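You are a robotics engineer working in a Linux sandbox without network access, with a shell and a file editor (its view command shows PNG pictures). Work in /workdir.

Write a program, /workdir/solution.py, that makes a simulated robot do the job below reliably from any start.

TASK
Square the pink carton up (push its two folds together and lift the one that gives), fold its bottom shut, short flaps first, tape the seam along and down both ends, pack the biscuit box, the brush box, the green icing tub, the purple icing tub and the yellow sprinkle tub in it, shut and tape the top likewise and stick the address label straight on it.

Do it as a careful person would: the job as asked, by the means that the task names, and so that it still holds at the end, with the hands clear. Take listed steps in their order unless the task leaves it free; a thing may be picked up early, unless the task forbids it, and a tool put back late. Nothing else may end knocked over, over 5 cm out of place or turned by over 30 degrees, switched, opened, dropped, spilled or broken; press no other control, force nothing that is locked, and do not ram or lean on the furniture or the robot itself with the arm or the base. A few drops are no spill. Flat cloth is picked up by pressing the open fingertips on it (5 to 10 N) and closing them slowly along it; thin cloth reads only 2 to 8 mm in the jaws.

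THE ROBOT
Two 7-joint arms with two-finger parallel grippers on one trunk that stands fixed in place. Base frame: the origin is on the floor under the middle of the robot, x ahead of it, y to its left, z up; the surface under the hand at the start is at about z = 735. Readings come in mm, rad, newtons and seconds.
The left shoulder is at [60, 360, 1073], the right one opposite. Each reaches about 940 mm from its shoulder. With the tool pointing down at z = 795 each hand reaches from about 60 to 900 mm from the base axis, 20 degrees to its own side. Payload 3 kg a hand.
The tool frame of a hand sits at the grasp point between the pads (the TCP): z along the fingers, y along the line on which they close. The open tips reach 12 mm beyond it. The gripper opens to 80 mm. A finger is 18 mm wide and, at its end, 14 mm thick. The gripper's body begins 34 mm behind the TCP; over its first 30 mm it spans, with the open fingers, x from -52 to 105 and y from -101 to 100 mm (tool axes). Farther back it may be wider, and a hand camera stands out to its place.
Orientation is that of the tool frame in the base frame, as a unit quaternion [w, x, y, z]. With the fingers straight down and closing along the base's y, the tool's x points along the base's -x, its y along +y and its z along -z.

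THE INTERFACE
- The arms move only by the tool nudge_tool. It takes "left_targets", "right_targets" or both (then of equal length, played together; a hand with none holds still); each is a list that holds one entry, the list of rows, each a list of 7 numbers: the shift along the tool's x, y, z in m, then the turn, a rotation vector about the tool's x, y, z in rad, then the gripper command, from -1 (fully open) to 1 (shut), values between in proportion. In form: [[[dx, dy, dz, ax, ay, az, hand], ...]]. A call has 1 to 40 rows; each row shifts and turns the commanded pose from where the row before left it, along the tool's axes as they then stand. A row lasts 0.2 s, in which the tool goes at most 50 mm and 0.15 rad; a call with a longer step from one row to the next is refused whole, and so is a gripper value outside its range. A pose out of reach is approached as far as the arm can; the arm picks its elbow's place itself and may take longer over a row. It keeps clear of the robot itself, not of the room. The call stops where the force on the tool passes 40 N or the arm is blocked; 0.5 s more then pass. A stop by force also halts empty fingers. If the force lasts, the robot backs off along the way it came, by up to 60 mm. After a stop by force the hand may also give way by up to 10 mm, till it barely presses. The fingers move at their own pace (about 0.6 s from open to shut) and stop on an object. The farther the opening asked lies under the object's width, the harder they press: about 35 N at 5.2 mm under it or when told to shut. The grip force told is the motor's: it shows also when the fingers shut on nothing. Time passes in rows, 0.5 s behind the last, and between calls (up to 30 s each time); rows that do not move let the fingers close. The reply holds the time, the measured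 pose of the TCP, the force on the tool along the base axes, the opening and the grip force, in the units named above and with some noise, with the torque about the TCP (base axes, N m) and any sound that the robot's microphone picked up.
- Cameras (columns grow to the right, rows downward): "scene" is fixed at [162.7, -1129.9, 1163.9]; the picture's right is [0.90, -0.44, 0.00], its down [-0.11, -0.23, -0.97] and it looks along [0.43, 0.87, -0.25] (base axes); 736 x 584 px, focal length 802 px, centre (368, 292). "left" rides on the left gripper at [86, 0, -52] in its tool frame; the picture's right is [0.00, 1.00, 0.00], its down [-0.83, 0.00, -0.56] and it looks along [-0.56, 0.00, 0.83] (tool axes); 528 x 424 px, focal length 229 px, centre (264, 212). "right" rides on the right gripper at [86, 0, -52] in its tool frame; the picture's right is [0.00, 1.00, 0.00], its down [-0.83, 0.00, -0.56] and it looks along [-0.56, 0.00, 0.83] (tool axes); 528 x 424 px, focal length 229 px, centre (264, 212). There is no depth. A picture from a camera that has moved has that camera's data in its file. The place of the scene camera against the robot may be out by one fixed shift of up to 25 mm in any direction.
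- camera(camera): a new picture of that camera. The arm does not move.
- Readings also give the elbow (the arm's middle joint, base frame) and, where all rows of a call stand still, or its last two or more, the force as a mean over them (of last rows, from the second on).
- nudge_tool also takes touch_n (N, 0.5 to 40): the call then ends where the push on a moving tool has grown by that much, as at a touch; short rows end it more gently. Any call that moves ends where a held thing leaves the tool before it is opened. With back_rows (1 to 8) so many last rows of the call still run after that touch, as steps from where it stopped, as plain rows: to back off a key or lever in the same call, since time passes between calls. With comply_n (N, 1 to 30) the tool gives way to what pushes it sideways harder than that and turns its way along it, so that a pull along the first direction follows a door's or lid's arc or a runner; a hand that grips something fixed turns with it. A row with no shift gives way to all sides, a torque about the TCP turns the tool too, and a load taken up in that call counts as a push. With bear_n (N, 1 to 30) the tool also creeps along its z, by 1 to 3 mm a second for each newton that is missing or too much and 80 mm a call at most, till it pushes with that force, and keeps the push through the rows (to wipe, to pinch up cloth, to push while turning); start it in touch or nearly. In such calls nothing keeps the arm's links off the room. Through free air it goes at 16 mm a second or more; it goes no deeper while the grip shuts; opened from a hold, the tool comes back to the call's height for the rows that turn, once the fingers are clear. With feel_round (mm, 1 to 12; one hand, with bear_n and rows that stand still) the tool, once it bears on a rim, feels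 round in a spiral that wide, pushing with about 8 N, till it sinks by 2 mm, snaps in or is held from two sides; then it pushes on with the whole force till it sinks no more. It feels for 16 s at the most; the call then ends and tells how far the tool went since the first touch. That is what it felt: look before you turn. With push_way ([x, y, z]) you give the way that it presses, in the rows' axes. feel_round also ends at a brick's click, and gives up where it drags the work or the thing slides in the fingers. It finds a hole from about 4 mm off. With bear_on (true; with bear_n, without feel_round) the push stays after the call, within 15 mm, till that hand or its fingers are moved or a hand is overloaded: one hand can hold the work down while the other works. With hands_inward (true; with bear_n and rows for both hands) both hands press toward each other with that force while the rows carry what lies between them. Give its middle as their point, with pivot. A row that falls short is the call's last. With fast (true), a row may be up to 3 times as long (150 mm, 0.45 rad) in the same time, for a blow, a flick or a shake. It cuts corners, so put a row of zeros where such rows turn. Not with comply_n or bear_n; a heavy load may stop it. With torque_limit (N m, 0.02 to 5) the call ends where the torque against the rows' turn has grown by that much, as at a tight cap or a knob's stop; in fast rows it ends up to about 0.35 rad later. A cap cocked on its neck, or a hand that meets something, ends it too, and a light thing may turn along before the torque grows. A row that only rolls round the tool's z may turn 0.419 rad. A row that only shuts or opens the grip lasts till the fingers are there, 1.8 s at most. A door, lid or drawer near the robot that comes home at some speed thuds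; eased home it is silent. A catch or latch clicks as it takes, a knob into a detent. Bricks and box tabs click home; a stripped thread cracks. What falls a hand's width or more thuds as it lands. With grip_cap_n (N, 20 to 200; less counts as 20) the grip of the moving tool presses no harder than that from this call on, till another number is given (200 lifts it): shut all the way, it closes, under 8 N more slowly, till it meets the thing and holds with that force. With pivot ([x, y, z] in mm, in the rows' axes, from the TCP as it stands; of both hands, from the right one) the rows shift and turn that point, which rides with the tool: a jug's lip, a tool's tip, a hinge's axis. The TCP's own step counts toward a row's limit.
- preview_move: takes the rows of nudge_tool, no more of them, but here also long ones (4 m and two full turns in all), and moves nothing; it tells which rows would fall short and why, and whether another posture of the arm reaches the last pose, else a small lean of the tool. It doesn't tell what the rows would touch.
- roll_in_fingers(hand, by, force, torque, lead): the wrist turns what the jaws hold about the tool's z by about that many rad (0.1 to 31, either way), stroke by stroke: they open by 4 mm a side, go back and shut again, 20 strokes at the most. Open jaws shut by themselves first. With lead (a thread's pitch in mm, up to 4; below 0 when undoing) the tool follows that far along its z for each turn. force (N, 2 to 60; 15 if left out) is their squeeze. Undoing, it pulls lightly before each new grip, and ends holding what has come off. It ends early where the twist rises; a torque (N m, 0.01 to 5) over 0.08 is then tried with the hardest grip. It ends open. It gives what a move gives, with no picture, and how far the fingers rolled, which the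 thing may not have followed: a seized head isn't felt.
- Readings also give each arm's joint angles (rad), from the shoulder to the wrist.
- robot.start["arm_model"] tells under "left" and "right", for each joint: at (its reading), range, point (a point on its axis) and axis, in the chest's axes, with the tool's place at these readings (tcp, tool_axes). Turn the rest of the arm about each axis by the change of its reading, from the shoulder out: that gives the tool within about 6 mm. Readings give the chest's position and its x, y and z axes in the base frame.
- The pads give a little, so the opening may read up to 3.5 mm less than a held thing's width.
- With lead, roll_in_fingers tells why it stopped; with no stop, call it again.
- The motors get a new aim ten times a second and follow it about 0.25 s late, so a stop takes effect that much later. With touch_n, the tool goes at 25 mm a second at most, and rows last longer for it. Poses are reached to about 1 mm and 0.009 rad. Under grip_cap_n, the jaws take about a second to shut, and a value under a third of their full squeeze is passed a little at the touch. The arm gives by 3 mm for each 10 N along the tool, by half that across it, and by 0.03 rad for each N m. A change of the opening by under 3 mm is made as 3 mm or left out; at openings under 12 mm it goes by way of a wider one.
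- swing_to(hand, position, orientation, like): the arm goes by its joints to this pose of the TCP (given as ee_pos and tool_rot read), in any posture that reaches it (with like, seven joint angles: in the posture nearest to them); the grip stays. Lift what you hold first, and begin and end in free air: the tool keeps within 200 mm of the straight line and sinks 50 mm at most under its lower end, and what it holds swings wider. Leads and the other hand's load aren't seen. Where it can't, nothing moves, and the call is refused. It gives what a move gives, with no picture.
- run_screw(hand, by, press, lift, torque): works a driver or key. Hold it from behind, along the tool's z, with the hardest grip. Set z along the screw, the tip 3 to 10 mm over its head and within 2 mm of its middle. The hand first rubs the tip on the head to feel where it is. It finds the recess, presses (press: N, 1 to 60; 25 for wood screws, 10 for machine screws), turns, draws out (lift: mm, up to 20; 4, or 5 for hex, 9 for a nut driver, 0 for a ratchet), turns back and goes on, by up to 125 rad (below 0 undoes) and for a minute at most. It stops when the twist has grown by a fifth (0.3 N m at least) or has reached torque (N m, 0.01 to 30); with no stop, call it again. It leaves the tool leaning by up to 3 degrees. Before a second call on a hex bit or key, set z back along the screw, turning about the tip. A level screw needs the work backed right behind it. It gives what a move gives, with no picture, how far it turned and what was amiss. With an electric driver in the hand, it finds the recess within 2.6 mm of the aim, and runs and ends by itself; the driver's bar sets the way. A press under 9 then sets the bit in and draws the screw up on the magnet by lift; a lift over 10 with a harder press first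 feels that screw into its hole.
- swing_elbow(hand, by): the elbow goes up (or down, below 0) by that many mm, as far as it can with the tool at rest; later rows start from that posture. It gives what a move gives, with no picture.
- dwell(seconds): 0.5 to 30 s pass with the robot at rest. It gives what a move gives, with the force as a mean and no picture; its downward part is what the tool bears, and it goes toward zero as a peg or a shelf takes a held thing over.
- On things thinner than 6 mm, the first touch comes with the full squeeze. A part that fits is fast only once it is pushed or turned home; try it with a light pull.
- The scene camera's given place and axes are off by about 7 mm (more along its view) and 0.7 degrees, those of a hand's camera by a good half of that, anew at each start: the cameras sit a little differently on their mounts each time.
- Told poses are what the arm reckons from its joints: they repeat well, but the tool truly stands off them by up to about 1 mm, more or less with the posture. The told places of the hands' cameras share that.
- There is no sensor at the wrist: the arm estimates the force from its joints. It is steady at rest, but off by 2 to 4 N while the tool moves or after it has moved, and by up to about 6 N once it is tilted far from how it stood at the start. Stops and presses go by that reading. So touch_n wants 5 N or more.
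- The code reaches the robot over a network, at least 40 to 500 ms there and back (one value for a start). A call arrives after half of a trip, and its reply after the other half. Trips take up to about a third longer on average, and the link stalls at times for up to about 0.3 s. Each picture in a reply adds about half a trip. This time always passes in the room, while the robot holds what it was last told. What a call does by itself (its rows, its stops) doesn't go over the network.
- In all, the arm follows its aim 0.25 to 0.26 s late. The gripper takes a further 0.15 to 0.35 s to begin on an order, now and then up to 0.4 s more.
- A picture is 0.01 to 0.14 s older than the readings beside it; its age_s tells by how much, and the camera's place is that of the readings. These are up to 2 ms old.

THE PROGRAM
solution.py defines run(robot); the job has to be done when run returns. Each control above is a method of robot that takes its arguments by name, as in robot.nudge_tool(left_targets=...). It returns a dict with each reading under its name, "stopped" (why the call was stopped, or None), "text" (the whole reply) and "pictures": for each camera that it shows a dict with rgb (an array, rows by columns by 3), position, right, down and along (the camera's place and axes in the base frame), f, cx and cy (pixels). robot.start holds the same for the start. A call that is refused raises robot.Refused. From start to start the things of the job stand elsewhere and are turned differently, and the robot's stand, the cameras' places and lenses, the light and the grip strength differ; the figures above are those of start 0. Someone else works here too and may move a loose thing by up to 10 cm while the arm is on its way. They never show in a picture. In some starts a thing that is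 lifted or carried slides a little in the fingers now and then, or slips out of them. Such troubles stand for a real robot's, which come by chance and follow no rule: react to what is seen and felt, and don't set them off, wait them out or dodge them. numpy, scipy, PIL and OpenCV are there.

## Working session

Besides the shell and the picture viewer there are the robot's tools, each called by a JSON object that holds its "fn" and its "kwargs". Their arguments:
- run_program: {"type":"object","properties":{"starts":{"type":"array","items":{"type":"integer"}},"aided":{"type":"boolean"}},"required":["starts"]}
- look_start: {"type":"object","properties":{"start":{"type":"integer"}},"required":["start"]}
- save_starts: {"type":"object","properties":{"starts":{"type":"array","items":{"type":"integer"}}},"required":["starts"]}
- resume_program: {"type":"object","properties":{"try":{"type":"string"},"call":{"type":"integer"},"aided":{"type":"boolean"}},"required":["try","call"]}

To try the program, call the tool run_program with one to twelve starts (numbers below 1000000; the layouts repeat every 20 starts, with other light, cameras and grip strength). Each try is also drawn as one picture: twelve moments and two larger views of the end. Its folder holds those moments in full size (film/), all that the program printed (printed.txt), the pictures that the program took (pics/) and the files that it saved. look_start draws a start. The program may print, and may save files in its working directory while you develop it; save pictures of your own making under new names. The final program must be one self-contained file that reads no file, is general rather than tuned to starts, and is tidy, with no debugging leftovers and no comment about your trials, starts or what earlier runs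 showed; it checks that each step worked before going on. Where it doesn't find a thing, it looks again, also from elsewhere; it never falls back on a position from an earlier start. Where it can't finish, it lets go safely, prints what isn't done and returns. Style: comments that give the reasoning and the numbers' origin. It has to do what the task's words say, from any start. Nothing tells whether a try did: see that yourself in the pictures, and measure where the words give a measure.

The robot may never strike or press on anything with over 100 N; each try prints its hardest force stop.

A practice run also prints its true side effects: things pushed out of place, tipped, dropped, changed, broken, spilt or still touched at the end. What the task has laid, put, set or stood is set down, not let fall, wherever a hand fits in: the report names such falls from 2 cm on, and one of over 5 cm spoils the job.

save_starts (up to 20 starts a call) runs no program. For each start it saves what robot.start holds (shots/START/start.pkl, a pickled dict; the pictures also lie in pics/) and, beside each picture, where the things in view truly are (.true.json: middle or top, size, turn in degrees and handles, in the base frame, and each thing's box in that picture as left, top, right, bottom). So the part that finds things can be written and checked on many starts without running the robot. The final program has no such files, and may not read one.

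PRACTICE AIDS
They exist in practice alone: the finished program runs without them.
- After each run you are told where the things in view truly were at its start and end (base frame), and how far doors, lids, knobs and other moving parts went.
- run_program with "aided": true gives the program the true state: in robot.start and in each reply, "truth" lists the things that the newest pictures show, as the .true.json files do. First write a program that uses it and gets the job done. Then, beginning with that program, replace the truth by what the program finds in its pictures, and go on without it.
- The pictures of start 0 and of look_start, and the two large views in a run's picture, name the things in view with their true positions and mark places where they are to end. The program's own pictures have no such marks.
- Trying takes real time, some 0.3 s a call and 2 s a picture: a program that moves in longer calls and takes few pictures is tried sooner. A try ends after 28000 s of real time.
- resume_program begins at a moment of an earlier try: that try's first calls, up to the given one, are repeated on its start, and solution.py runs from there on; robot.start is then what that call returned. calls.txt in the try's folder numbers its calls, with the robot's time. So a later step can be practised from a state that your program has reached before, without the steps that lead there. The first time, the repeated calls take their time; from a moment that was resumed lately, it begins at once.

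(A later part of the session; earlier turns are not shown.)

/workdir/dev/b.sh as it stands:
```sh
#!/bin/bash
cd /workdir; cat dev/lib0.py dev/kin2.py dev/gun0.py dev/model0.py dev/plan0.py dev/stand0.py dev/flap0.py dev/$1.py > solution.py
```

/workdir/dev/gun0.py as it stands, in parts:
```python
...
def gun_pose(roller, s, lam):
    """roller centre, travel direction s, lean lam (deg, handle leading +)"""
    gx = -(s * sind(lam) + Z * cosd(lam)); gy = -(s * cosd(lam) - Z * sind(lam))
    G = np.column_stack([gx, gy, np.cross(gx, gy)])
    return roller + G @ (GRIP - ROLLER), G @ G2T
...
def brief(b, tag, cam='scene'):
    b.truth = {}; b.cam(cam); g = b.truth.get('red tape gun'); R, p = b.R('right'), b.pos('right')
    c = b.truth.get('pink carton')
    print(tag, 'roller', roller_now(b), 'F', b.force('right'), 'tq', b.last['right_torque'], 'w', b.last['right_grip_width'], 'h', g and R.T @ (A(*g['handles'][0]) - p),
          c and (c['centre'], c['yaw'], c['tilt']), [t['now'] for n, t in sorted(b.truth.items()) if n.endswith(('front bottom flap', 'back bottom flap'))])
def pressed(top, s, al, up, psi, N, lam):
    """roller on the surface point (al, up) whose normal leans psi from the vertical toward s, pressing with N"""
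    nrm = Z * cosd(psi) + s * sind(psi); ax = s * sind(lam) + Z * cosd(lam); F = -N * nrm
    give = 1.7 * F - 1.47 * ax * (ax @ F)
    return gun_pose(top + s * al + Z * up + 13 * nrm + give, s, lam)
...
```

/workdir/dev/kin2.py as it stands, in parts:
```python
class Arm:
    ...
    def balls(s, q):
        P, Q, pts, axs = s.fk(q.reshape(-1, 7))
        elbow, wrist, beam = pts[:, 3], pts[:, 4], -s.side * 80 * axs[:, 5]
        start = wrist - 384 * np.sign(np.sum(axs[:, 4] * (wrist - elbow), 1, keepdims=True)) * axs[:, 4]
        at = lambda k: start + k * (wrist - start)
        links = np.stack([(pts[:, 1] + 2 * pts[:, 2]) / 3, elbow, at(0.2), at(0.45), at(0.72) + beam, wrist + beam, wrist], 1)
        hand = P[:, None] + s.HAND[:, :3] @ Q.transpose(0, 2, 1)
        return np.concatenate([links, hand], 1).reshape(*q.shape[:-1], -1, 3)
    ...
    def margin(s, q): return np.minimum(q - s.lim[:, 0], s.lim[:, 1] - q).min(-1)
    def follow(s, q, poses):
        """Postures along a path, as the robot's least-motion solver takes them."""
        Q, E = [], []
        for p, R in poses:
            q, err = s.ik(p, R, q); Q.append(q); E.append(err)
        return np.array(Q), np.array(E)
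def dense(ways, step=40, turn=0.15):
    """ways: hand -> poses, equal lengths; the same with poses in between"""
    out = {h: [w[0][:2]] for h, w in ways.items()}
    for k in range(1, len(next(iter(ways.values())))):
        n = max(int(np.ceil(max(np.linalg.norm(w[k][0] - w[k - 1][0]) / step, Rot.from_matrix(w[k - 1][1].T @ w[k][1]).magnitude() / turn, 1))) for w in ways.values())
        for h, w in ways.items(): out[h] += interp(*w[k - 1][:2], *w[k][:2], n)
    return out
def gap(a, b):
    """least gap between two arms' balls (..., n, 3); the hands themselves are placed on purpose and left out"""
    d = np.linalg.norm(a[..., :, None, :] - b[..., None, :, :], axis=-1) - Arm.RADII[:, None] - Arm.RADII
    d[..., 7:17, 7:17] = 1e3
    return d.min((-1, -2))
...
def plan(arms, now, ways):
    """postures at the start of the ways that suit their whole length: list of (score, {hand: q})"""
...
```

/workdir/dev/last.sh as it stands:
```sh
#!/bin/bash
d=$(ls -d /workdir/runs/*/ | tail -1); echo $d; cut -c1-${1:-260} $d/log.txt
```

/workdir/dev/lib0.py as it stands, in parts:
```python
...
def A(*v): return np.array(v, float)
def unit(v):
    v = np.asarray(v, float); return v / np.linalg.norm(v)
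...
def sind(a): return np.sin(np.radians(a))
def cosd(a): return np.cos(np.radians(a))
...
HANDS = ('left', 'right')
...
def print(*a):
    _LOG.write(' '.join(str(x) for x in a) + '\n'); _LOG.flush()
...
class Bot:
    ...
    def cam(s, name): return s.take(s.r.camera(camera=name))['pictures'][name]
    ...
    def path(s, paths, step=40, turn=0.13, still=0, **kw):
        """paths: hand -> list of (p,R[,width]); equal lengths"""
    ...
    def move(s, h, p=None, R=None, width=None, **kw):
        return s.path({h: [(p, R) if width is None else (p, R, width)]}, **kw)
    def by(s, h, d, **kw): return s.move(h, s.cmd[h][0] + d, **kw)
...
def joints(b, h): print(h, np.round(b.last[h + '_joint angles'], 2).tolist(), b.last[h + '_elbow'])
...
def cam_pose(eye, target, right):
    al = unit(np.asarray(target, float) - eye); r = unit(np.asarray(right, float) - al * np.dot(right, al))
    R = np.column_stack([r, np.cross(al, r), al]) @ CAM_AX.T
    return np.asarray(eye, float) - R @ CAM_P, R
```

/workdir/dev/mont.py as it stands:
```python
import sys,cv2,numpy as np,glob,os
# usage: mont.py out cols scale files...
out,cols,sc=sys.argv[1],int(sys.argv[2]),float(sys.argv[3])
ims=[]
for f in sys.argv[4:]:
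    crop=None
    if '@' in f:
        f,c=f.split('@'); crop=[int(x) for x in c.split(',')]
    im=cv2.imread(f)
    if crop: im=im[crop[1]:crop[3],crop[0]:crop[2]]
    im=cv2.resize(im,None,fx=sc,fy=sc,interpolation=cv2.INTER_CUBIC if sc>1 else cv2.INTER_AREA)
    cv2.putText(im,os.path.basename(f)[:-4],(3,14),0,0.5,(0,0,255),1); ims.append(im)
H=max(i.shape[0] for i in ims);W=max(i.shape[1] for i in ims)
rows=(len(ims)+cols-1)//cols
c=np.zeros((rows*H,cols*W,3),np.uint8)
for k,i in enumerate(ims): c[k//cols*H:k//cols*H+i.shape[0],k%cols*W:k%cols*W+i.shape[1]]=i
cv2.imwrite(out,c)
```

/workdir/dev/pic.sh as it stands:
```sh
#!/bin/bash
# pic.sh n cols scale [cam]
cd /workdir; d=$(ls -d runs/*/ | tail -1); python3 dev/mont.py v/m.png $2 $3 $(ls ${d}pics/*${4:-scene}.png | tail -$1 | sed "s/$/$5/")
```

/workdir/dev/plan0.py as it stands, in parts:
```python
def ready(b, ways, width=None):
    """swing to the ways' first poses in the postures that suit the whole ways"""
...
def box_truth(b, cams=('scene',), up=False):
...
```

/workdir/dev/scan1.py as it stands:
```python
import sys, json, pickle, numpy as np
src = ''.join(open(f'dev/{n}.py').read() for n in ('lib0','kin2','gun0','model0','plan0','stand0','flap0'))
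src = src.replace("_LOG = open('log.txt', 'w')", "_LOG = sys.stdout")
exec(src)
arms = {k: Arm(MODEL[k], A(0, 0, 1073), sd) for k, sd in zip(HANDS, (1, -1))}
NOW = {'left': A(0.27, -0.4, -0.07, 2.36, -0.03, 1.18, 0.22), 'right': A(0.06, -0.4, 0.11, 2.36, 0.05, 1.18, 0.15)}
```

{"fn": "resume_program", "kwargs": {"try": "runs/033_start4", "call": 110, "aided": true}}

```text
start 4: the program ran to its end; ended at 288 s after 24 calls; force stops 0; side effects: parcel gun is still touched; picture: runs/038_start4/film.png
truly, at the start (base frame, mm): pink carton middle [505.0, 48.0, 737.0], turned -88.0 degrees; biscuit box middle [765.0, 119.0, 752.0], turned -30.0 degrees; pink carton inside top [460.0, 46.0, 813.0], turned -88.0 degrees; brush box middle [735.0, -85.0, 745.0], turned -105.0 degrees; green icing tub middle [747.0, -213.0, 753.0], turned -69.0 degrees; purple icing tub middle [537.0, 416.0, 753.0], turned -84.0 degrees; yellow sprinkle tub middle [409.0, 281.0, 753.0], turned -60.0 degrees; address label middle [744.0, 262.0, 810.0], turned -62.0 degrees; pink carton back top flap middle [600.0, -98.0, 746.0], turned to 0.0 degrees (shut 90.0, open 0.0); pink carton right top flap middle [597.0, -128.0, 739.0], turned to -0.0 degrees (shut 90.0, open 0.0); pink carton back wall middle [511.0, -102.0, 746.0], turned to 178.0 degrees (shut 90.0, open 0.0); pink carton right wall middle [513.0, -132.0, 739.0], turned to 2.0 degrees (shut 90.0, open 0.0); pink carton back bottom flap middle [423.0, -106.0, 746.0], turned to 0.0 degrees (shut 90.0, open 0.0); pink carton right bottom flap middle [428.0, -136.0, 739.0], turned to -0.0 degrees (shut 90.0, open 0.0); pink carton front top flap middle [594.0, 52.0, 737.0], turned to 0.0 degrees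 (shut 90.0, open 0.0); red tape gun middle [541.0, -348.0, 764.0], turned 9.0 degrees
truly, at the end (base frame, mm): pink carton middle [384.0, 16.0, 861.0], turned -103.0 degrees; biscuit box middle [765.0, 119.0, 752.0], turned -30.0 degrees; pink carton inside top [459.0, -1.0, 906.0], turned -103.0 degrees; brush box middle [735.0, -85.0, 745.0], turned -105.0 degrees; green icing tub middle [747.0, -213.0, 753.0], turned -69.0 degrees; yellow sprinkle tub middle [409.0, 281.0, 753.0], turned -60.0 degrees; address label middle [744.0, 262.0, 810.0], turned -62.0 degrees; red tape gun middle [411.0, -195.0, 1153.0], turned -107.0 degrees; pink carton left wall middle [482.0, 101.0, 861.0], turned to 88.3 degrees (shut 90.0, open 0.0); pink carton left bottom flap middle [473.0, 64.0, 908.0], turned to 90.9 degrees (shut 90.0, open 0.0); pink carton left top flap middle [482.0, 101.0, 777.0], turned to 0.0 degrees (shut 90.0, open 0.0); pink carton front bottom flap middle [421.0, 7.0, 912.0], turned to 90.3 degrees (shut 90.0, open 0.0); pink carton back bottom flap middle [496.0, -14.0, 912.0], turned to 90.4 degrees (shut 90.0, open 0.0); pink carton back wall middle [533.0, -22.0, 861.0], turned to 91.7 degrees (shut 90.0, open 0.0); pink carton front top flap middle [384.0, 16.0, 773.0], turned to -0.5 degrees (shut 90.0, open 0.0); pink carton back top flap middle [532.0, -22.0, 773.0], turned to 1.9 degrees (shut 90.0, open 0.0)
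truly, parts that move: pink carton back top flap turns from 90 (shut) to 0 (open) degrees: 0 at the start, 0 to 2 on the way, 1.9 at the end; pink carton right top flap turns from 90 (shut) to 0 (open) degrees: -0 at the start, -0 to -0 on the way, -0 at the end; pink carton back wall turns from 90 (shut) to 0 (open) degrees: 178 at the start, 91.7 to 178 on the way, 91.7 at the end; pink carton right wall turns from 90 (shut) to 0 (open) degrees: 2 at the start, 2 to 88.3 on the way, 88.3 at the end; pink carton back bottom flap turns from 90 (shut) to 0 (open) degrees: 0 at the start, 0 to 90.5 on the way, 90.4 at the end; pink carton right bottom flap turns from 90 (shut) to 0 (open) degrees: -0 at the start, -0 to 103.9 on the way, 103.8 at the end; pink carton front top flap turns from 90 (shut) to 0 (open) degrees: 0 at the start, -0.5 to 0 on the way, -0.5 at the end; pink carton front bottom flap turns from 90 (shut) to 0 (open) degrees: 90.4 at the start, 90.3 to 90.4 on the way, 90.3 at the end
```

```bash
cd /workdir; dev/last.sh 200 | tail -32; dev/pic.sh 1 1 1 left
```

```text
/workdir/runs/038_start4/
box [458.   -3.4 911.5] -103.0 90 bbf=90.5 btf=1.9 bw=91.7 fbf=90.4 lbf=92.1 lw=88.3 rbf=103.9 rw=88.3
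out roller [485.  119.5 903.7] F [-1.1 -1.3 -3.4] tq [0.44, 0.17, 0.54] w 22.1 h [ 36.5  -0.1 -15. ] ([384.0, 16.0, 861.0], -103.0, 90) [90.5, 90.4]
in roller [481.8 107.6 902.7] F [ 1.7  2.3 -3.2] tq [0.83, 0.14, 0.27] w 22.7 h [ 36.7   1.2 -14.4] ([384.0, 16.0, 861.0], -103.0, 90) [90.5, 90.4]
-30 roller [481.9 107.6 880.9] F [ 1.6  0.9 -3.2] tq [0.86, 0.03, 0.45] w 22.7 h [ 36.6   1.8 -14. ] ([384.0, 16.0, 861.0], -103.0, 90) [90.5, 90.4]
-55 roller [481.7 107.6 855.3] F [ 0.4  0.7 -3.1] tq [0.92, 0.0, 0.51] w 22.7 h [ 37.1   1.7 -15.3] ([384.0, 16.0, 861.0], -103.0, 90) [90.5, 90.4]
off roller [484.  115.2 857.7] F [-0.6 -1.2 -2.6] tq [0.55, 0.06, 0.42] w 22.7 h [ 36.7   1.6 -14.7] ([384.0, 16.0, 861.0], -103.0, 90) [90.5, 90.4]
off roller [485.9 124.9 857.7] F [ 0.2 -1.3 -4.7] tq [0.49, 0.01, 0.23] w 22.7 h [ 36.9   1.4 -14.8] ([384.0, 16.0, 861.0], -103.0, 90) [90.4, 90.4]
off roller [488.3 135.4 857.8] F [ 1.  -1.4 -2.5] tq [0.59, 0.15, 0.24] w 22.7 h [ 36.3   1.6 -14.8] ([384.0, 16.0, 861.0], -103.0, 90) [90.4, 90.3]
off roller [490.1 144.1 857.6] F [-0.2 -0.8 -4.9] tq [0.42, -0.1, 0.3] w 22.7 h [ 36.7   1.6 -14.8] ([384.0, 16.0, 861.0], -103.0, 90) [90.4, 90.3]
ready left -0.00 [-0.13, -0.18, -0.01, 1.89, -0.0, 1.43, -0.14]
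   >> heard: snap
ready left 0.19 [-0.18, 0.5, -0.0, 2.17, 1.21, 1.78, 0.44]
```

View /workdir/v/m.png

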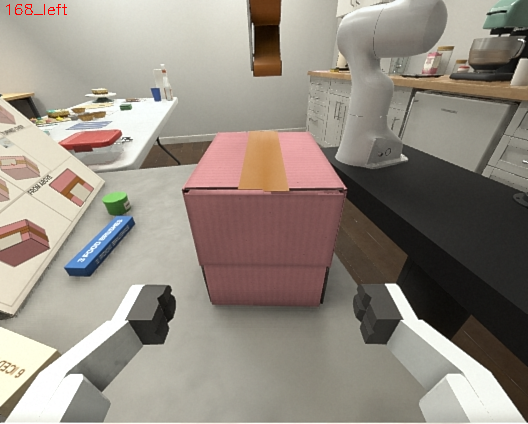

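```bash
cd /workdir; cat > dev/e16.py <<'EOF'
def run(robot):
    b = Bot(robot)
    C, a, n = box_truth(b); s = -a; top = C + Z * 3
    G = lambda *x: pressed(top, s, *x); side = -np.cross(Z, s)
    L = 53
    P = lambda al, up, lam=L: gun_pose(top + s * al + Z * up, s, lam)
    b.move('right', *G(102, 0, 0, 5, L), step=3)
    b.path({'right': [P(116, 5), P(122, 0), P(122, -8)]}, step=2, still=3); brief(b, 'out', 'right')
    b.move('right', *P(108, -8), step=3, still=3); brief(b, 'in', 'right')
    for up in (-30, -55):
        b.move('right', *P(108, up), step=5, still=3); brief(b, up, 'right')
    for k in range(2):
        b.by('right', s * 20, step=3, still=2); brief(b, 'off', 'right')
    b.move('right', *P(148, -55, 40), step=3, turn=0.04); brief(b, 'tilt', 'right')
    b.move('right', *P(148, -55, 25), step=3, turn=0.04); brief(b, 'tilt', 'right')
EOF
dev/b.sh e16
```

```text
(no output)
```

{"fn": "resume_program", "kwargs": {"try": "runs/033_start4", "call": 110, "aided": true}}

```text
start 4: the program ran to its end; ended at 279 s after 18 calls; force stops 0; side effects: parcel back bottom is still touched; parcel gun is still touched; picture: runs/039_start4/film.png
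truly, at the start (base frame, mm): pink carton middle [505.0, 48.0, 737.0], turned -88.0 degrees; biscuit box middle [765.0, 119.0, 752.0], turned -30.0 degrees; pink carton inside top [460.0, 46.0, 813.0], turned -88.0 degrees; brush box middle [735.0, -85.0, 745.0], turned -105.0 degrees; green icing tub middle [747.0, -213.0, 753.0], turned -69.0 degrees; purple icing tub middle [537.0, 416.0, 753.0], turned -84.0 degrees; yellow sprinkle tub middle [409.0, 281.0, 753.0], turned -60.0 degrees; address label middle [744.0, 262.0, 810.0], turned -62.0 degrees; pink carton back top flap middle [600.0, -98.0, 746.0], turned to 0.0 degrees (shut 90.0, open 0.0); pink carton right top flap middle [597.0, -128.0, 739.0], turned to -0.0 degrees (shut 90.0, open 0.0); pink carton back wall middle [511.0, -102.0, 746.0], turned to 178.0 degrees (shut 90.0, open 0.0); pink carton right wall middle [513.0, -132.0, 739.0], turned to 2.0 degrees (shut 90.0, open 0.0); pink carton back bottom flap middle [423.0, -106.0, 746.0], turned to 0.0 degrees (shut 90.0, open 0.0); pink carton right bottom flap middle [428.0, -136.0, 739.0], turned to -0.0 degrees (shut 90.0, open 0.0); pink carton front top flap middle [594.0, 52.0, 737.0], turned to 0.0 degrees (shut 90.0, open 0.0); red tape gun middle [541.0, -348.0, 764.0], turned 9.0 degrees
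truly, at the end (base frame, mm): pink carton middle [384.0, 16.0, 861.0], turned -103.0 degrees; biscuit box middle [765.0, 119.0, 752.0], turned -30.0 degrees; pink carton inside top [459.0, -1.0, 906.0], turned -103.0 degrees; brush box middle [735.0, -85.0, 745.0], turned -105.0 degrees; green icing tub middle [747.0, -213.0, 753.0], turned -69.0 degrees; yellow sprinkle tub middle [409.0, 281.0, 753.0], turned -60.0 degrees; address label middle [744.0, 262.0, 810.0], turned -62.0 degrees; pink carton back bottom flap middle [496.0, -14.0, 912.0], turned to 90.4 degrees (shut 90.0, open 0.0); pink carton back wall middle [533.0, -23.0, 861.0], turned to 91.7 degrees (shut 90.0, open 0.0); red tape gun middle [494.0, 159.0, 1003.0], turned -106.0 degrees; pink carton right bottom flap middle [444.0, -72.0, 899.0], turned to 103.8 degrees (shut 90.0, open 0.0); pink carton front bottom flap middle [421.0, 7.0, 912.0], turned to 90.3 degrees (shut 90.0, open 0.0); pink carton right wall middle [435.0, -108.0, 861.0], turned to 88.3 degrees (shut 90.0, open 0.0); pink carton left wall middle [482.0, 101.0, 861.0], turned to 88.3 degrees (shut 90.0, open 0.0); pink carton back top flap middle [532.0, -22.0, 773.0], turned to 1.9 degrees (shut 90.0, open 0.0); pink carton right top flap middle [435.0, -108.0, 776.0], turned to -0.0 degrees (shut 90.0, open 0.0)
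truly, parts that move: pink carton back top flap turns from 90 (shut) to 0 (open) degrees: 0 at the start, 0 to 2 on the way, 1.9 at the end; pink carton right top flap turns from 90 (shut) to 0 (open) degrees: -0 at the start, -0 to -0 on the way, -0 at the end; pink carton back wall turns from 90 (shut) to 0 (open) degrees: 178 at the start, 91.7 to 178 on the way, 91.7 at the end; pink carton right wall turns from 90 (shut) to 0 (open) degrees: 2 at the start, 2 to 88.3 on the way, 88.3 at the end; pink carton back bottom flap turns from 90 (shut) to 0 (open) degrees: 0 at the start, 0 to 90.5 on the way, 90.4 at the end; pink carton right bottom flap turns from 90 (shut) to 0 (open) degrees: -0 at the start, -0 to 103.9 on the way, 103.8 at the end; pink carton front top flap turns from 90 (shut) to 0 (open) degrees: 0 at the start, 0 to 0 on the way, 0 at the end; pink carton front bottom flap turns from 90 (shut) to 0 (open) degrees: 90.4 at the start, 90.3 to 90.4 on the way, 90.3 at the end
```

```bash
cd /workdir; dev/last.sh 120 | tail -32; dev/pic.sh 8 4 1.5 right @150,0,410,230
```

```text
/workdir/runs/039_start4/
box [458.   -3.4 911.5] -103.0 90 bbf=90.5 btf=1.9 bw=91.7 fbf=90.4 lbf=92.1 lw=88.3 rbf=103.9 rw=88.3
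out roller [485.  119.5 903.7] F [-1.1 -1.3 -3.4] tq [0.44, 0.17, 0.54] w 22.1 h [ 36.5  -0.1 -15. ] ([384.0, 16.0, 861.
in roller [481.7 107.8 902.8] F [ 1.6  1.3 -3.4] tq [0.86, 0.12, 0.37] w 22.7 h [ 36.    1.4 -15. ] ([384.0, 16.0, 861.0
-30 roller [481.9 107.9 880.7] F [ 2.4  2.  -4.5] tq [0.81, -0.04, 0.35] w 22.7 h [ 35.9   1.8 -14.9] ([384.0, 16.0, 861
-55 roller [481.6 107.8 855.5] F [ 1.   1.4 -3.4] tq [0.82, 0.04, 0.35] w 22.7 h [ 36.8   0.9 -14.4] ([384.0, 16.0, 861.
off roller [486.2 125.2 857.1] F [-0.3  0.1 -3.5] tq [0.5, 0.16, 0.18] w 22.7 h [ 36.3   1.3 -14.8] ([384.0, 16.0, 861.0
off roller [490.9 144.4 857.7] F [-0.1 -0.9 -3.4] tq [0.58, -0.05, 0.21] w 22.7 h [ 36.6   1.7 -14.5] ([384.0, 16.0, 861
tilt roller [490.4 143.1 858.4] F [ 1.1 -0.2 -4.3] tq [0.35, 0.02, 0.21] w 22.7 h [ 36.8   1.5 -15.1] ([384.0, 16.0, 861
tilt roller [491.5 144.8 857.8] F [-0.4 -1.6 -5.4] tq [0.28, 0.01, 0.3] w 22.4 h [ 35.8   0.9 -15. ] ([384.0, 16.0, 861.
```

View /workdir/v/m.png

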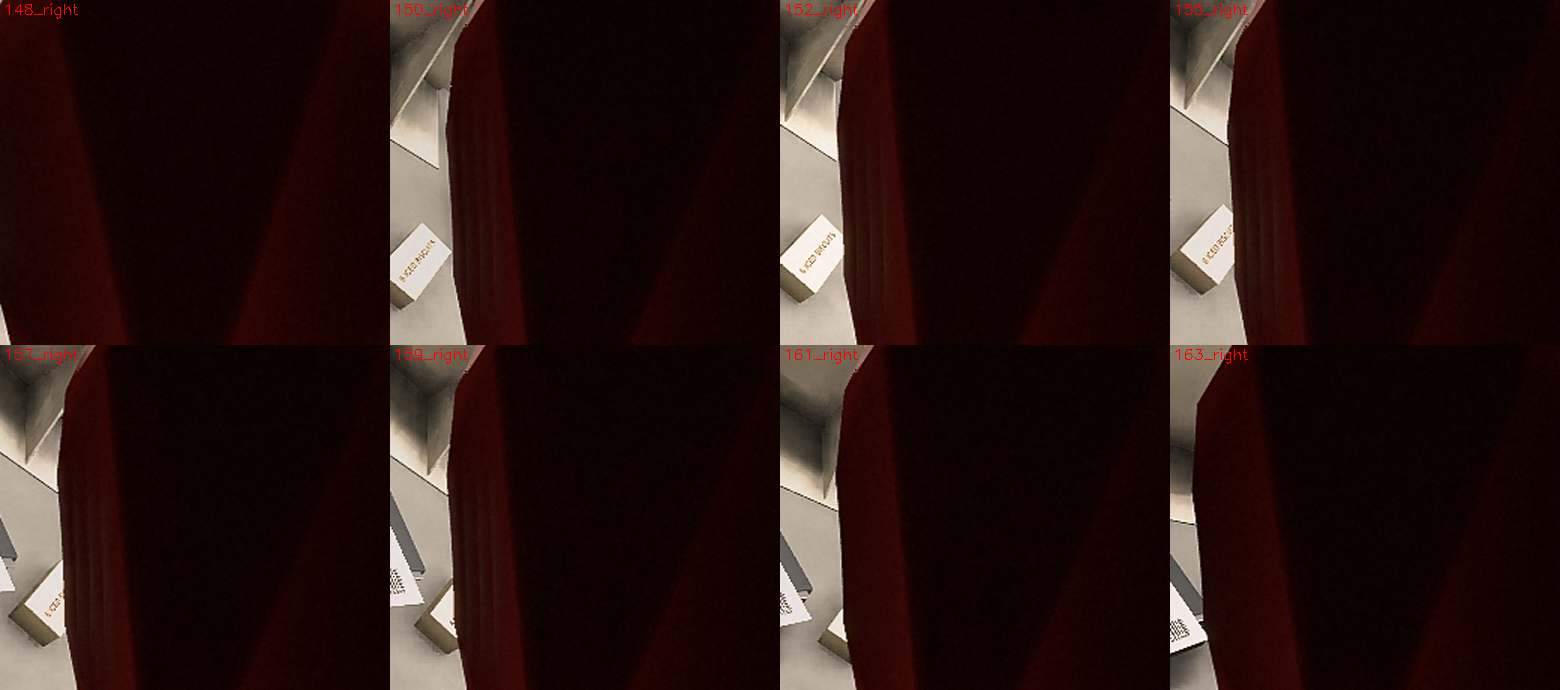

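View /workdir/runs/039_start4/film.png

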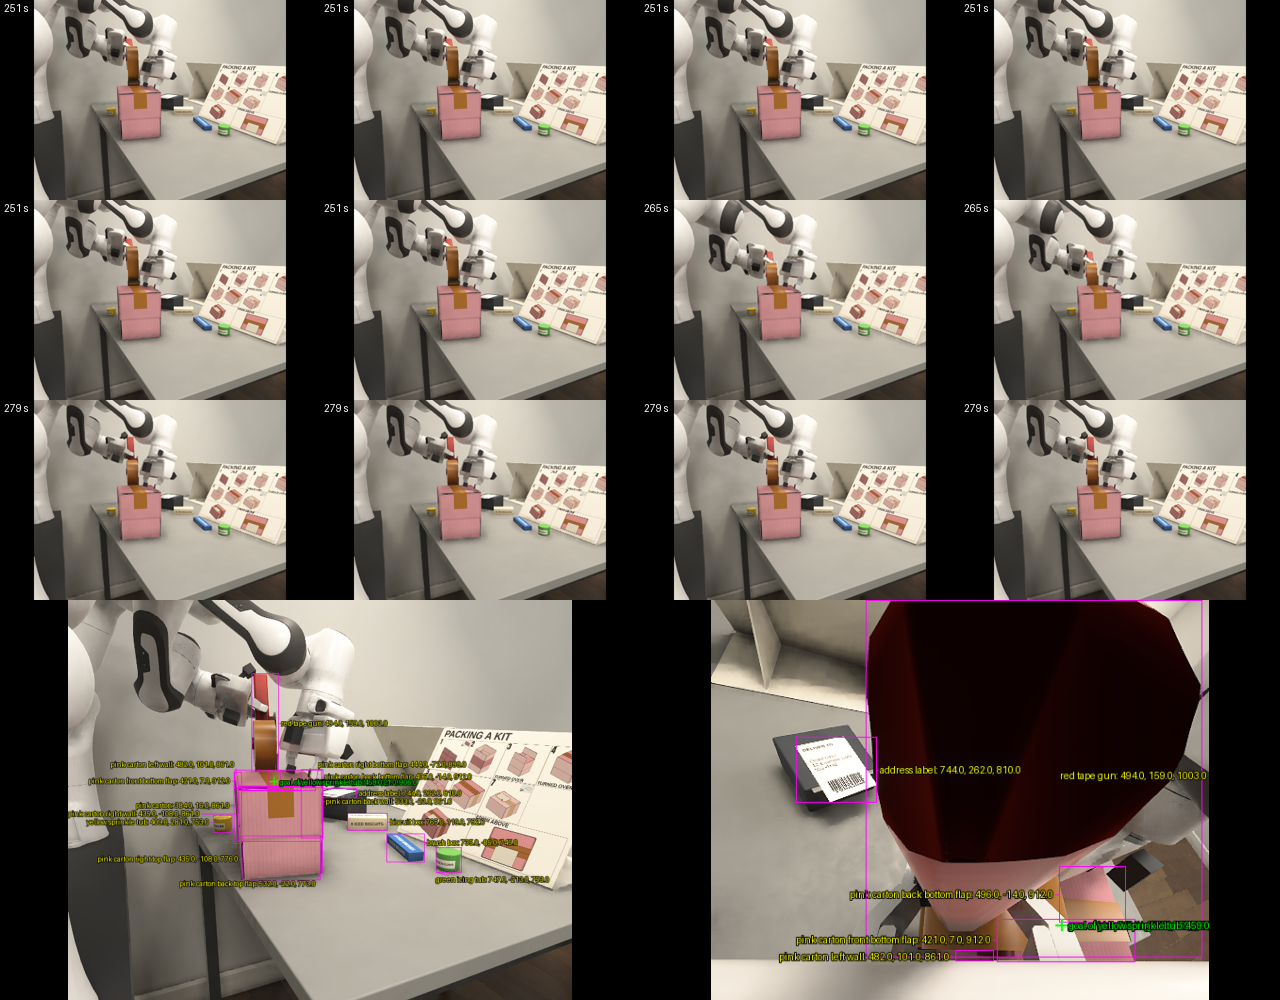

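```bash
cd /workdir; cat > dev/e16.py <<'EOF'
def run(robot):
    b = Bot(robot)
    C, a, n = box_truth(b); s = -a; top = C + Z * 3
    G = lambda *x: pressed(top, s, *x); side = -np.cross(Z, s)
    L = 53
    P = lambda al, up, lam=L: gun_pose(top + s * al + Z * up, s, lam)
    b.move('right', *G(102, 0, 0, 5, L), step=3)
    b.path({'right': [P(116, 5), P(122, 0), P(122, -8)]}, step=2, still=3)
    b.move('right', *P(108, -8), step=3, still=3)
    b.move('right', *P(108, -55), step=5, still=3)
    b.move('right', *P(119, -55), step=3, still=2); brief(b, 'off')
    b.by('left', Z * 60 + side * 40, step=15); b.by('left', side * 80, step=15)
    ready(b, {'left': [cam_pose(top + s * 190 + side * 200 + Z * 70, top + s * 110 - Z * 30, -s)]}); b.cam('left')
    for k in range(3):
        b.by('right', s * 10, step=3, still=2); brief(b, 'off', 'left')
    for k in range(4):
        b.by('right', Z * 20, step=3, still=2); brief(b, 'up', 'left')
EOF
dev/b.sh e16; cat > /tmp/t1.py <<'EOF'
exec(open('dev/scan1.py').read())
C=A(458,-3,911.5); a=A(cosd(-103),sind(-103),0); s=-a; top=C+Z*3; side=-np.cross(Z,s)
q=[json.loads(l) for l in open('runs/039_start4/joints.jsonl')]
qr=[x for x in q if 'right_joint angles' in x][-7]
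now={h:np.array(qr[h+'_joint angles']) for h in HANDS}
for e in ((190,200,70),(190,200,120),(170,160,120),(230,150,100),(190,160,160)):
  for r in (s,-s,unit(s+side),unit(s-side)):
    p=cam_pose(top+s*e[0]+side*e[1]+Z*e[2],top+s*110-Z*30,r); o=plan(arms,now,{'left':[p]})
    print(e,r,p[0],p[1][:,2],o and '%.2f'%o[0][0])
EOF
python3 /tmp/t1.py
```

```text
(190, 200, 70) [ 0.2  1.  -0. ] [631.9 120.3 908.6] [-1.  -0.1  0.2] []
(190, 200, 70) [-0.2 -1.   0. ] [595.5 128.7 983.4] [-0.5 -0.2 -0.9] 0.66
(190, 200, 70) [ 0.8  0.5 -0. ] [630.6  97.4 919. ] [-1.   0.2  0. ] []
(190, 200, 70) [-0.5  0.8  0. ] [629.7 134.4 908.7] [-1.  -0.2  0.2] []
(190, 200, 120) [ 0.2  1.  -0. ] [645.9 120.  948.8] [-1. -0. -0.] []
(190, 200, 120) [-0.2 -1.   0. ] [ 597.1  131.3 1015.7] [-0.3 -0.2 -0.9] 0.76
(190, 200, 120) [ 0.8  0.5 -0. ] [640.8  94.8 961.7] [-0.9  0.3 -0.2] []
(190, 200, 120) [-0.5  0.8  0. ] [642.9 139.  949. ] [-1.  -0.3 -0. ] []
(170, 160, 120) [ 0.2  1.  -0. ] [611.9 111.2 943.7] [-1.   0.  -0.1] []
(170, 160, 120) [-0.2 -1.   0. ] [ 556.2  124.1 1004.7] [-0.2 -0.2 -1. ] 0.43
(170, 160, 120) [ 0.8  0.5 -0. ] [604.1  85.6 956.4] [-0.9  0.4 -0.3] []
(170, 160, 120) [-0.5  0.8  0. ] [608.7 133.  944.1] [-0.9 -0.3 -0.1] []
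(230, 150, 100) [ 0.2  1.  -0. ] [614.3 148.4 931.7] [-1.  -0.2 -0. ] []
(230, 150, 100) [-0.2 -1.   0. ] [561.  160.7 994.9] [-0.3 -0.4 -0.9] 0.28
(230, 150, 100) [ 0.8  0.5 -0. ] [609.5 119.6 956.5] [-0.9  0.2 -0.4] []
(230, 150, 100) [-0.5  0.8  0. ] [607.6 167.1 928.7] [-0.9 -0.5  0. ] -0.55
(190, 160, 160) [ 0.2  1.  -0. ] [626.9 124.3 981. ] [-1.  -0.  -0.2] []
(190, 160, 160) [-0.2 -1.   0. ] [ 564.6  138.6 1034.9] [-0.1 -0.2 -1. ] 0.48
(190, 160, 160) [ 0.8  0.5 -0. ] [617.   97.5 996. ] [-0.8  0.3 -0.4] []
(190, 160, 160) [-0.5  0.8  0. ] [622.2 148.  980.1] [-0.9 -0.4 -0.2] -0.72
```

{"fn": "resume_program", "kwargs": {"try": "runs/033_start4", "call": 110, "aided": true}}

```text
start 4: the program ran to its end; ended at 288 s after 25 calls; force stops 0; side effects: parcel gun is still touched; picture: runs/040_start4/film.png
truly, at the start (base frame, mm): pink carton middle [505.0, 48.0, 737.0], turned -88.0 degrees; biscuit box middle [765.0, 119.0, 752.0], turned -30.0 degrees; pink carton inside top [460.0, 46.0, 813.0], turned -88.0 degrees; brush box middle [735.0, -85.0, 745.0], turned -105.0 degrees; green icing tub middle [747.0, -213.0, 753.0], turned -69.0 degrees; purple icing tub middle [537.0, 416.0, 753.0], turned -84.0 degrees; yellow sprinkle tub middle [409.0, 281.0, 753.0], turned -60.0 degrees; address label middle [744.0, 262.0, 810.0], turned -62.0 degrees; pink carton back top flap middle [600.0, -98.0, 746.0], turned to 0.0 degrees (shut 90.0, open 0.0); pink carton right top flap middle [597.0, -128.0, 739.0], turned to -0.0 degrees (shut 90.0, open 0.0); pink carton back wall middle [511.0, -102.0, 746.0], turned to 178.0 degrees (shut 90.0, open 0.0); pink carton right wall middle [513.0, -132.0, 739.0], turned to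 2.0 degrees (shut 90.0, open 0.0); pink carton back bottom flap middle [423.0, -106.0, 746.0], turned to 0.0 degrees (shut 90.0, open 0.0); pink carton right bottom flap middle [428.0, -136.0, 739.0], turned to -0.0 degrees (shut 90.0, open 0.0); pink carton front top flap middle [594.0, 52.0, 737.0], turned to 0.0 degrees (shut 90.0, open 0.0); red tape gun middle [541.0, -348.0, 764.0], turned 9.0 degrees
truly, at the end (base frame, mm): pink carton middle [385.0, 16.0, 861.0], turned -103.0 degrees; biscuit box middle [765.0, 119.0, 752.0], turned -30.0 degrees; pink carton inside top [460.0, -1.0, 906.0], turned -103.0 degrees; brush box middle [735.0, -85.0, 745.0], turned -105.0 degrees; green icing tub middle [747.0, -213.0, 753.0], turned -69.0 degrees; yellow sprinkle tub middle [409.0, 281.0, 753.0], turned -60.0 degrees; address label middle [744.0, 262.0, 810.0], turned -62.0 degrees; red tape gun middle [508.0, 225.0, 1058.0], turned -105.0 degrees; pink carton left bottom flap middle [474.0, 64.0, 907.0], turned to 91.4 degrees (shut 90.0, open 0.0); pink carton left wall middle [484.0, 101.0, 861.0], turned to 88.3 degrees (shut 90.0, open 0.0); pink carton back bottom flap middle [497.0, -14.0, 912.0], turned to 90.5 degrees (shut 90.0, open 0.0); pink carton back wall middle [534.0, -23.0, 861.0], turned to 91.7 degrees (shut 90.0, open 0.0); pink carton front bottom flap middle [423.0, 8.0, 912.0], turned to 90.4 degrees (shut 90.0, open 0.0); pink carton left top flap middle [484.0, 101.0, 777.0], turned to 0.0 degrees (shut 90.0, open 0.0); pink carton right bottom flap middle [445.0, -71.0, 899.0], turned to 103.8 degrees (shut 90.0, open 0.0); pink carton back top flap middle [533.0, -22.0, 773.0], turned to 1.8 degrees (shut 90.0, open 0.0)
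truly, parts that move: pink carton back top flap turns from 90 (shut) to 0 (open) degrees: 0 at the start, 0 to 2 on the way, 1.8 at the end; pink carton right top flap turns from 90 (shut) to 0 (open) degrees: -0 at the start, -0 to -0 on the way, -0 at the end; pink carton back wall turns from 90 (shut) to 0 (open) degrees: 178 at the start, 91.7 to 178 on the way, 91.7 at the end; pink carton right wall turns from 90 (shut) to 0 (open) degrees: 2 at the start, 2 to 88.3 on the way, 88.3 at the end; pink carton back bottom flap turns from 90 (shut) to 0 (open) degrees: 0 at the start, 0 to 90.5 on the way, 90.5 at the end; pink carton right bottom flap turns from 90 (shut) to 0 (open) degrees: -0 at the start, -0 to 103.9 on the way, 103.8 at the end; pink carton front top flap turns from 90 (shut) to 0 (open) degrees: 0 at the start, 0 to 0 on the way, 0 at the end; pink carton front bottom flap turns from 90 (shut) to 0 (open) degrees: 90.4 at the start, 90.4 to 90.4 on the way, 90.4 at the end
```

```bash
cd /workdir; dev/last.sh 100 | tail -32; dev/pic.sh 8 4 1.5 left @140,100,400,330
```

```text
/workdir/runs/040_start4/
box [458.   -3.4 911.5] -103.0 90 bbf=90.5 btf=1.9 bw=91.7 fbf=90.4 lbf=92.1 lw=88.3 rbf=103.9 rw=88
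off roller [484.5 116.5 856.7] F [ 0.7 -1.8 -2.8] tq [0.55, 0.08, 0.38] w 22.7 h [ 36.2   1.8 -14.9]
ready left 0.78 [0.21, 0.46, 0.11, 1.63, 0.28, 1.5, -2.87]
off roller [486.  126.6 857. ] F [ 0.9 -1.4 -3.3] tq [0.51, 0.08, 0.24] w 22.7 h [ 36.6   1.4 -14.1]
off roller [488.8 135.7 856.9] F [ 0.9 -1.2 -4. ] tq [0.47, -0.08, 0.27] w 22.7 h [ 36.7   1.1 -15.3
off roller [490.1 146.1 857.2] F [ 0.7 -0.7 -2.2] tq [0.54, 0.14, 0.18] w 22.7 h [ 36.5   1.1 -14.8]
up roller [490.5 145.7 876.8] F [-1.  -0.5 -4.6] tq [0.44, 0.04, 0.14] w 22.7 h [ 37.    1.1 -15.1] 
up roller [490.  145.7 897.1] F [ 0.  -2.1 -4. ] tq [0.5, 0.08, 0.3] w 22.7 h [ 36.5   0.9 -15.4] ([
up roller [489.8 145.1 918. ] F [ 1.7 -1.4 -5.1] tq [0.45, 0.02, 0.16] w 22.7 h [ 36.4   1.2 -15. ] 
up roller [490.1 145.1 937.3] F [-0.3 -0.1 -3.6] tq [0.43, 0.05, 0.18] w 22.7 h [ 36.7   0.9 -14.4] 
```

View /workdir/v/m.png

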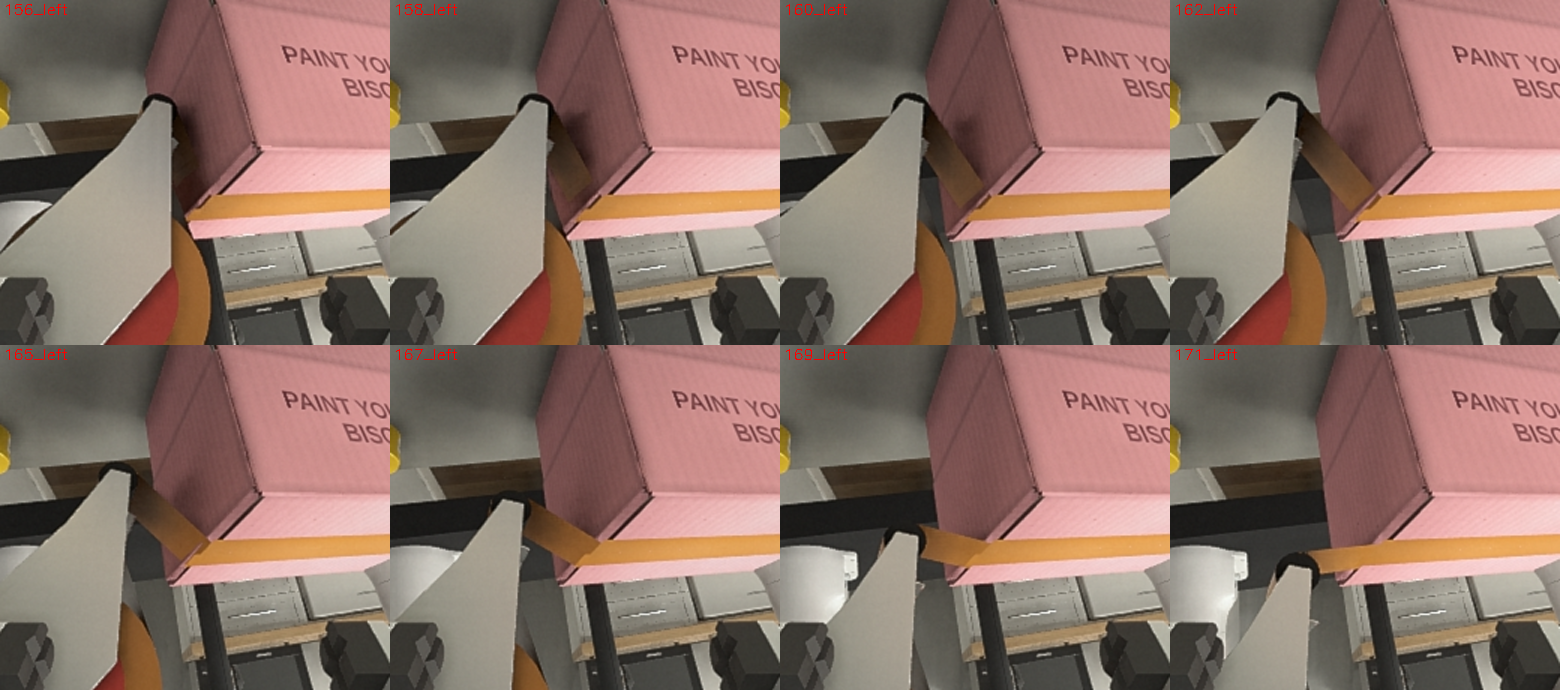

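```bash
cd /workdir; cat > /tmp/t1.py <<'EOF'
exec(open('dev/scan1.py').read())
C=A(458,-3,911.5); a=A(cosd(-103),sind(-103),0); s=-a; top=C+Z*3; side=-np.cross(Z,s)
q=[json.loads(l) for l in open('runs/039_start4/joints.jsonl')]
qr=[x for x in q if 'right_joint angles' in x][0]
now={h:np.array(qr[h+'_joint angles']) for h in HANDS}
P = lambda al, up, lam: gun_pose(top + s * al + Z * up, s, lam)
for L in (55,60,65,70,75,80):
  gw=[P(96,10,50),P(104,10,52),P(122,0,55),P(112,-8,L),P(112,-70,L)]
  Q,E=arms['right'].follow(now['right'][None],dense({'right':gw})['right']); print(L,E.max(), np.round(Q[-1],2).tolist(),arms['right'].margin(Q).min(), gap(arms['left'].balls(now['left'][None]),arms['right'].balls(Q)[:,0]).min())
EOF
python3 /tmp/t1.py
```

```text
55 0.0017899761931807726 [[0.96, 1.05, 0.45, 1.05, -1.63, 1.8, -2.04]] 0.6809777697902861 31.190861683296816
60 0.0019789532831305224 [[1.01, 1.15, 0.43, 0.9, -1.66, 1.83, -2.16]] 0.5729236914853006 31.190861683296816
65 0.001988175027598421 [[1.08, 1.31, 0.4, 0.66, -1.69, 1.84, -2.32]] 0.4205038192621804 31.190861683296816
70 0.035519107755529265 [[1.07, 1.33, 0.43, 0.68, -1.75, 1.87, -2.38]] 0.21931273665903844 31.190861683296816
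75 0.08925223477275192 [[1.2, 1.66, 0.43, 0.1, -1.88, 1.83, -2.68]] 0.0 31.190861683296816
80 0.11763990997829618 [[1.21, 1.68, 0.42, 0.1, -1.9, 1.84, -2.75]] 0.0 31.190861683296816
```

```bash
cd /workdir; cat > dev/e16.py <<'EOF'
def run(robot):
    b = Bot(robot)
    C, a, n = box_truth(b); s = -a; top = C + Z * 3
    G = lambda *x: pressed(top, s, *x); side = -np.cross(Z, s)
    L = 64
    P = lambda al, up, lam=L: gun_pose(top + s * al + Z * up, s, lam)
    b.move('right', *G(102, 0, 0, 5, 53), step=3)
    b.path({'right': [P(116, 5, 53), P(121, 0, 53), P(121, -6, L)]}, step=2, turn=0.05, still=3); brief(b, 'out')
    b.move('right', *P(108, -6), step=3, still=3); brief(b, 'in')
    b.move('right', *P(108, -55), step=5, still=3); brief(b, 'down')
    b.move('right', *P(119, -55), step=3, still=2); brief(b, 'off')
    b.by('left', Z * 60 + side * 40, step=15); b.by('left', side * 80, step=15)
    ready(b, {'left': [cam_pose(top + s * 190 + side * 200 + Z * 70, top + s * 110 - Z * 30, -s)]}); b.cam('left')
    for k in range(3):
        b.move('right', *P(128 + 10 * k, -55, 55), step=3, turn=0.05, still=2); brief(b, 'off', 'left')
    for k in range(4):
        b.by('right', Z * 20, step=3, still=2); brief(b, 'up', 'left')
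EOF
dev/b.sh e16
```

```text
(no output)
```

{"fn": "resume_program", "kwargs": {"try": "runs/033_start4", "call": 110, "aided": true}}

```text
start 4: the program ran to its end; ended at 293 s after 28 calls; force stops 0; side effects: parcel gun is still touched; picture: runs/041_start4/film.png
truly, at the start (base frame, mm): pink carton middle [505.0, 48.0, 737.0], turned -88.0 degrees; biscuit box middle [765.0, 119.0, 752.0], turned -30.0 degrees; pink carton inside top [460.0, 46.0, 813.0], turned -88.0 degrees; brush box middle [735.0, -85.0, 745.0], turned -105.0 degrees; green icing tub middle [747.0, -213.0, 753.0], turned -69.0 degrees; purple icing tub middle [537.0, 416.0, 753.0], turned -84.0 degrees; yellow sprinkle tub middle [409.0, 281.0, 753.0], turned -60.0 degrees; address label middle [744.0, 262.0, 810.0], turned -62.0 degrees; pink carton back top flap middle [600.0, -98.0, 746.0], turned to 0.0 degrees (shut 90.0, open 0.0); pink carton right top flap middle [597.0, -128.0, 739.0], turned to -0.0 degrees (shut 90.0, open 0.0); pink carton back wall middle [511.0, -102.0, 746.0], turned to 178.0 degrees (shut 90.0, open 0.0); pink carton right wall middle [513.0, -132.0, 739.0], turned to 2.0 degrees (shut 90.0, open 0.0); pink carton back bottom flap middle [423.0, -106.0, 746.0], turned to 0.0 degrees (shut 90.0, open 0.0); pink carton right bottom flap middle [428.0, -136.0, 739.0], turned to -0.0 degrees (shut 90.0, open 0.0); pink carton front top flap middle [594.0, 52.0, 737.0], turned to 0.0 degrees (shut 90.0, open 0.0); red tape gun middle [541.0, -348.0, 764.0], turned 9.0 degrees
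truly, at the end (base frame, mm): pink carton middle [387.0, 16.0, 861.0], turned -103.0 degrees; biscuit box middle [765.0, 119.0, 752.0], turned -30.0 degrees; pink carton inside top [461.0, -2.0, 906.0], turned -103.0 degrees; brush box middle [735.0, -85.0, 745.0], turned -105.0 degrees; green icing tub middle [747.0, -213.0, 753.0], turned -69.0 degrees; yellow sprinkle tub middle [409.0, 281.0, 753.0], turned -60.0 degrees; address label middle [744.0, 262.0, 810.0], turned -62.0 degrees; red tape gun middle [510.0, 228.0, 1054.0], turned -105.0 degrees; pink carton left bottom flap middle [475.0, 63.0, 907.0], turned to 91.2 degrees (shut 90.0, open 0.0); pink carton left wall middle [485.0, 100.0, 861.0], turned to 88.3 degrees (shut 90.0, open 0.0); pink carton back bottom flap middle [498.0, -15.0, 912.0], turned to 90.4 degrees (shut 90.0, open 0.0); pink carton back wall middle [535.0, -23.0, 861.0], turned to 91.7 degrees (shut 90.0, open 0.0); pink carton front bottom flap middle [424.0, 7.0, 912.0], turned to 90.3 degrees (shut 90.0, open 0.0); pink carton left top flap middle [485.0, 100.0, 777.0], turned to 0.0 degrees (shut 90.0, open 0.0); pink carton right bottom flap middle [446.0, -72.0, 899.0], turned to 103.8 degrees (shut 90.0, open 0.0); pink carton back top flap middle [534.0, -23.0, 773.0], turned to 1.8 degrees (shut 90.0, open 0.0)
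truly, parts that move: pink carton back top flap turns from 90 (shut) to 0 (open) degrees: 0 at the start, 0 to 2 on the way, 1.8 at the end; pink carton right top flap turns from 90 (shut) to 0 (open) degrees: -0 at the start, -0 to -0 on the way, -0 at the end; pink carton back wall turns from 90 (shut) to 0 (open) degrees: 178 at the start, 91.7 to 178 on the way, 91.7 at the end; pink carton right wall turns from 90 (shut) to 0 (open) degrees: 2 at the start, 2 to 88.3 on the way, 88.3 at the end; pink carton back bottom flap turns from 90 (shut) to 0 (open) degrees: 0 at the start, 0 to 90.5 on the way, 90.4 at the end; pink carton right bottom flap turns from 90 (shut) to 0 (open) degrees: -0 at the start, -0 to 103.9 on the way, 103.8 at the end; pink carton front top flap turns from 90 (shut) to 0 (open) degrees: 0 at the start, 0 to 0 on the way, 0 at the end; pink carton front bottom flap turns from 90 (shut) to 0 (open) degrees: 90.4 at the start, 90.3 to 90.4 on the way, 90.3 at the end
```

```bash
cd /workdir; dev/last.sh 100 | tail -32; dev/pic.sh 8 4 1.2 left @140,100,400,330
```

```text
/workdir/runs/041_start4/
box [458.   -3.4 911.5] -103.0 90 bbf=90.5 btf=1.9 bw=91.7 fbf=90.4 lbf=92.1 lw=88.3 rbf=103.9 rw=88
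out roller [485.3 117.9 906. ] F [ 0.3 -2.3 -4.6] tq [0.37, 0.03, 0.48] w 22.1 h [ 36.9  -0.  -15.1]
   >> heard: rip
in roller [482.5 108.2 903.4] F [ 2.1  4.4 -3. ] tq [0.91, 0.08, 0.25] w 22.7 h [ 36.5   1.7 -14.9] 
down roller [481.9 108.1 855.4] F [ 1.8  2.7 -2.5] tq [0.93, 0.15, 0.35] w 22.7 h [ 37.3   1.6 -14.5
off roller [484.3 116.4 857.3] F [ 0.9 -1.4 -3.7] tq [0.53, 0.15, 0.19] w 23.0 h [ 35.9   1.8 -14.6]
ready left 0.78 [0.21, 0.46, 0.11, 1.63, 0.28, 1.5, -2.87]
off roller [485.9 124.7 857.8] F [ 0.2 -1.7 -2.9] tq [0.51, 0.28, 0.34] w 22.7 h [ 36.4   1.6 -14.6]
off roller [488.3 133.8 858. ] F [ 1.2 -1.4 -3.3] tq [0.44, 0.15, 0.36] w 22.7 h [ 36.6   2.4 -15.1]
off roller [490.3 144.7 858.3] F [ 1.2 -1.1 -5. ] tq [0.33, 0.01, 0.25] w 22.7 h [ 37.    1.9 -14.2]
up roller [491.  144.5 877.4] F [-0.2  0.2 -2.1] tq [0.51, 0.16, 0.21] w 22.7 h [ 36.7   1.8 -14.9] 
up roller [491.1 143.5 897.3] F [ 0.5 -1.5 -3.9] tq [0.44, 0.05, 0.25] w 22.7 h [ 36.7   1.9 -15. ] 
up roller [491.3 143.4 917. ] F [-0.3 -1.2 -5. ] tq [0.36, -0.11, 0.3] w 22.7 h [ 36.8   1.2 -14.2] 
up roller [491.  142.9 936.7] F [ 0.6  0.  -5.7] tq [0.37, -0.1, 0.23] w 22.7 h [ 36.8   1.5 -15. ] 
```

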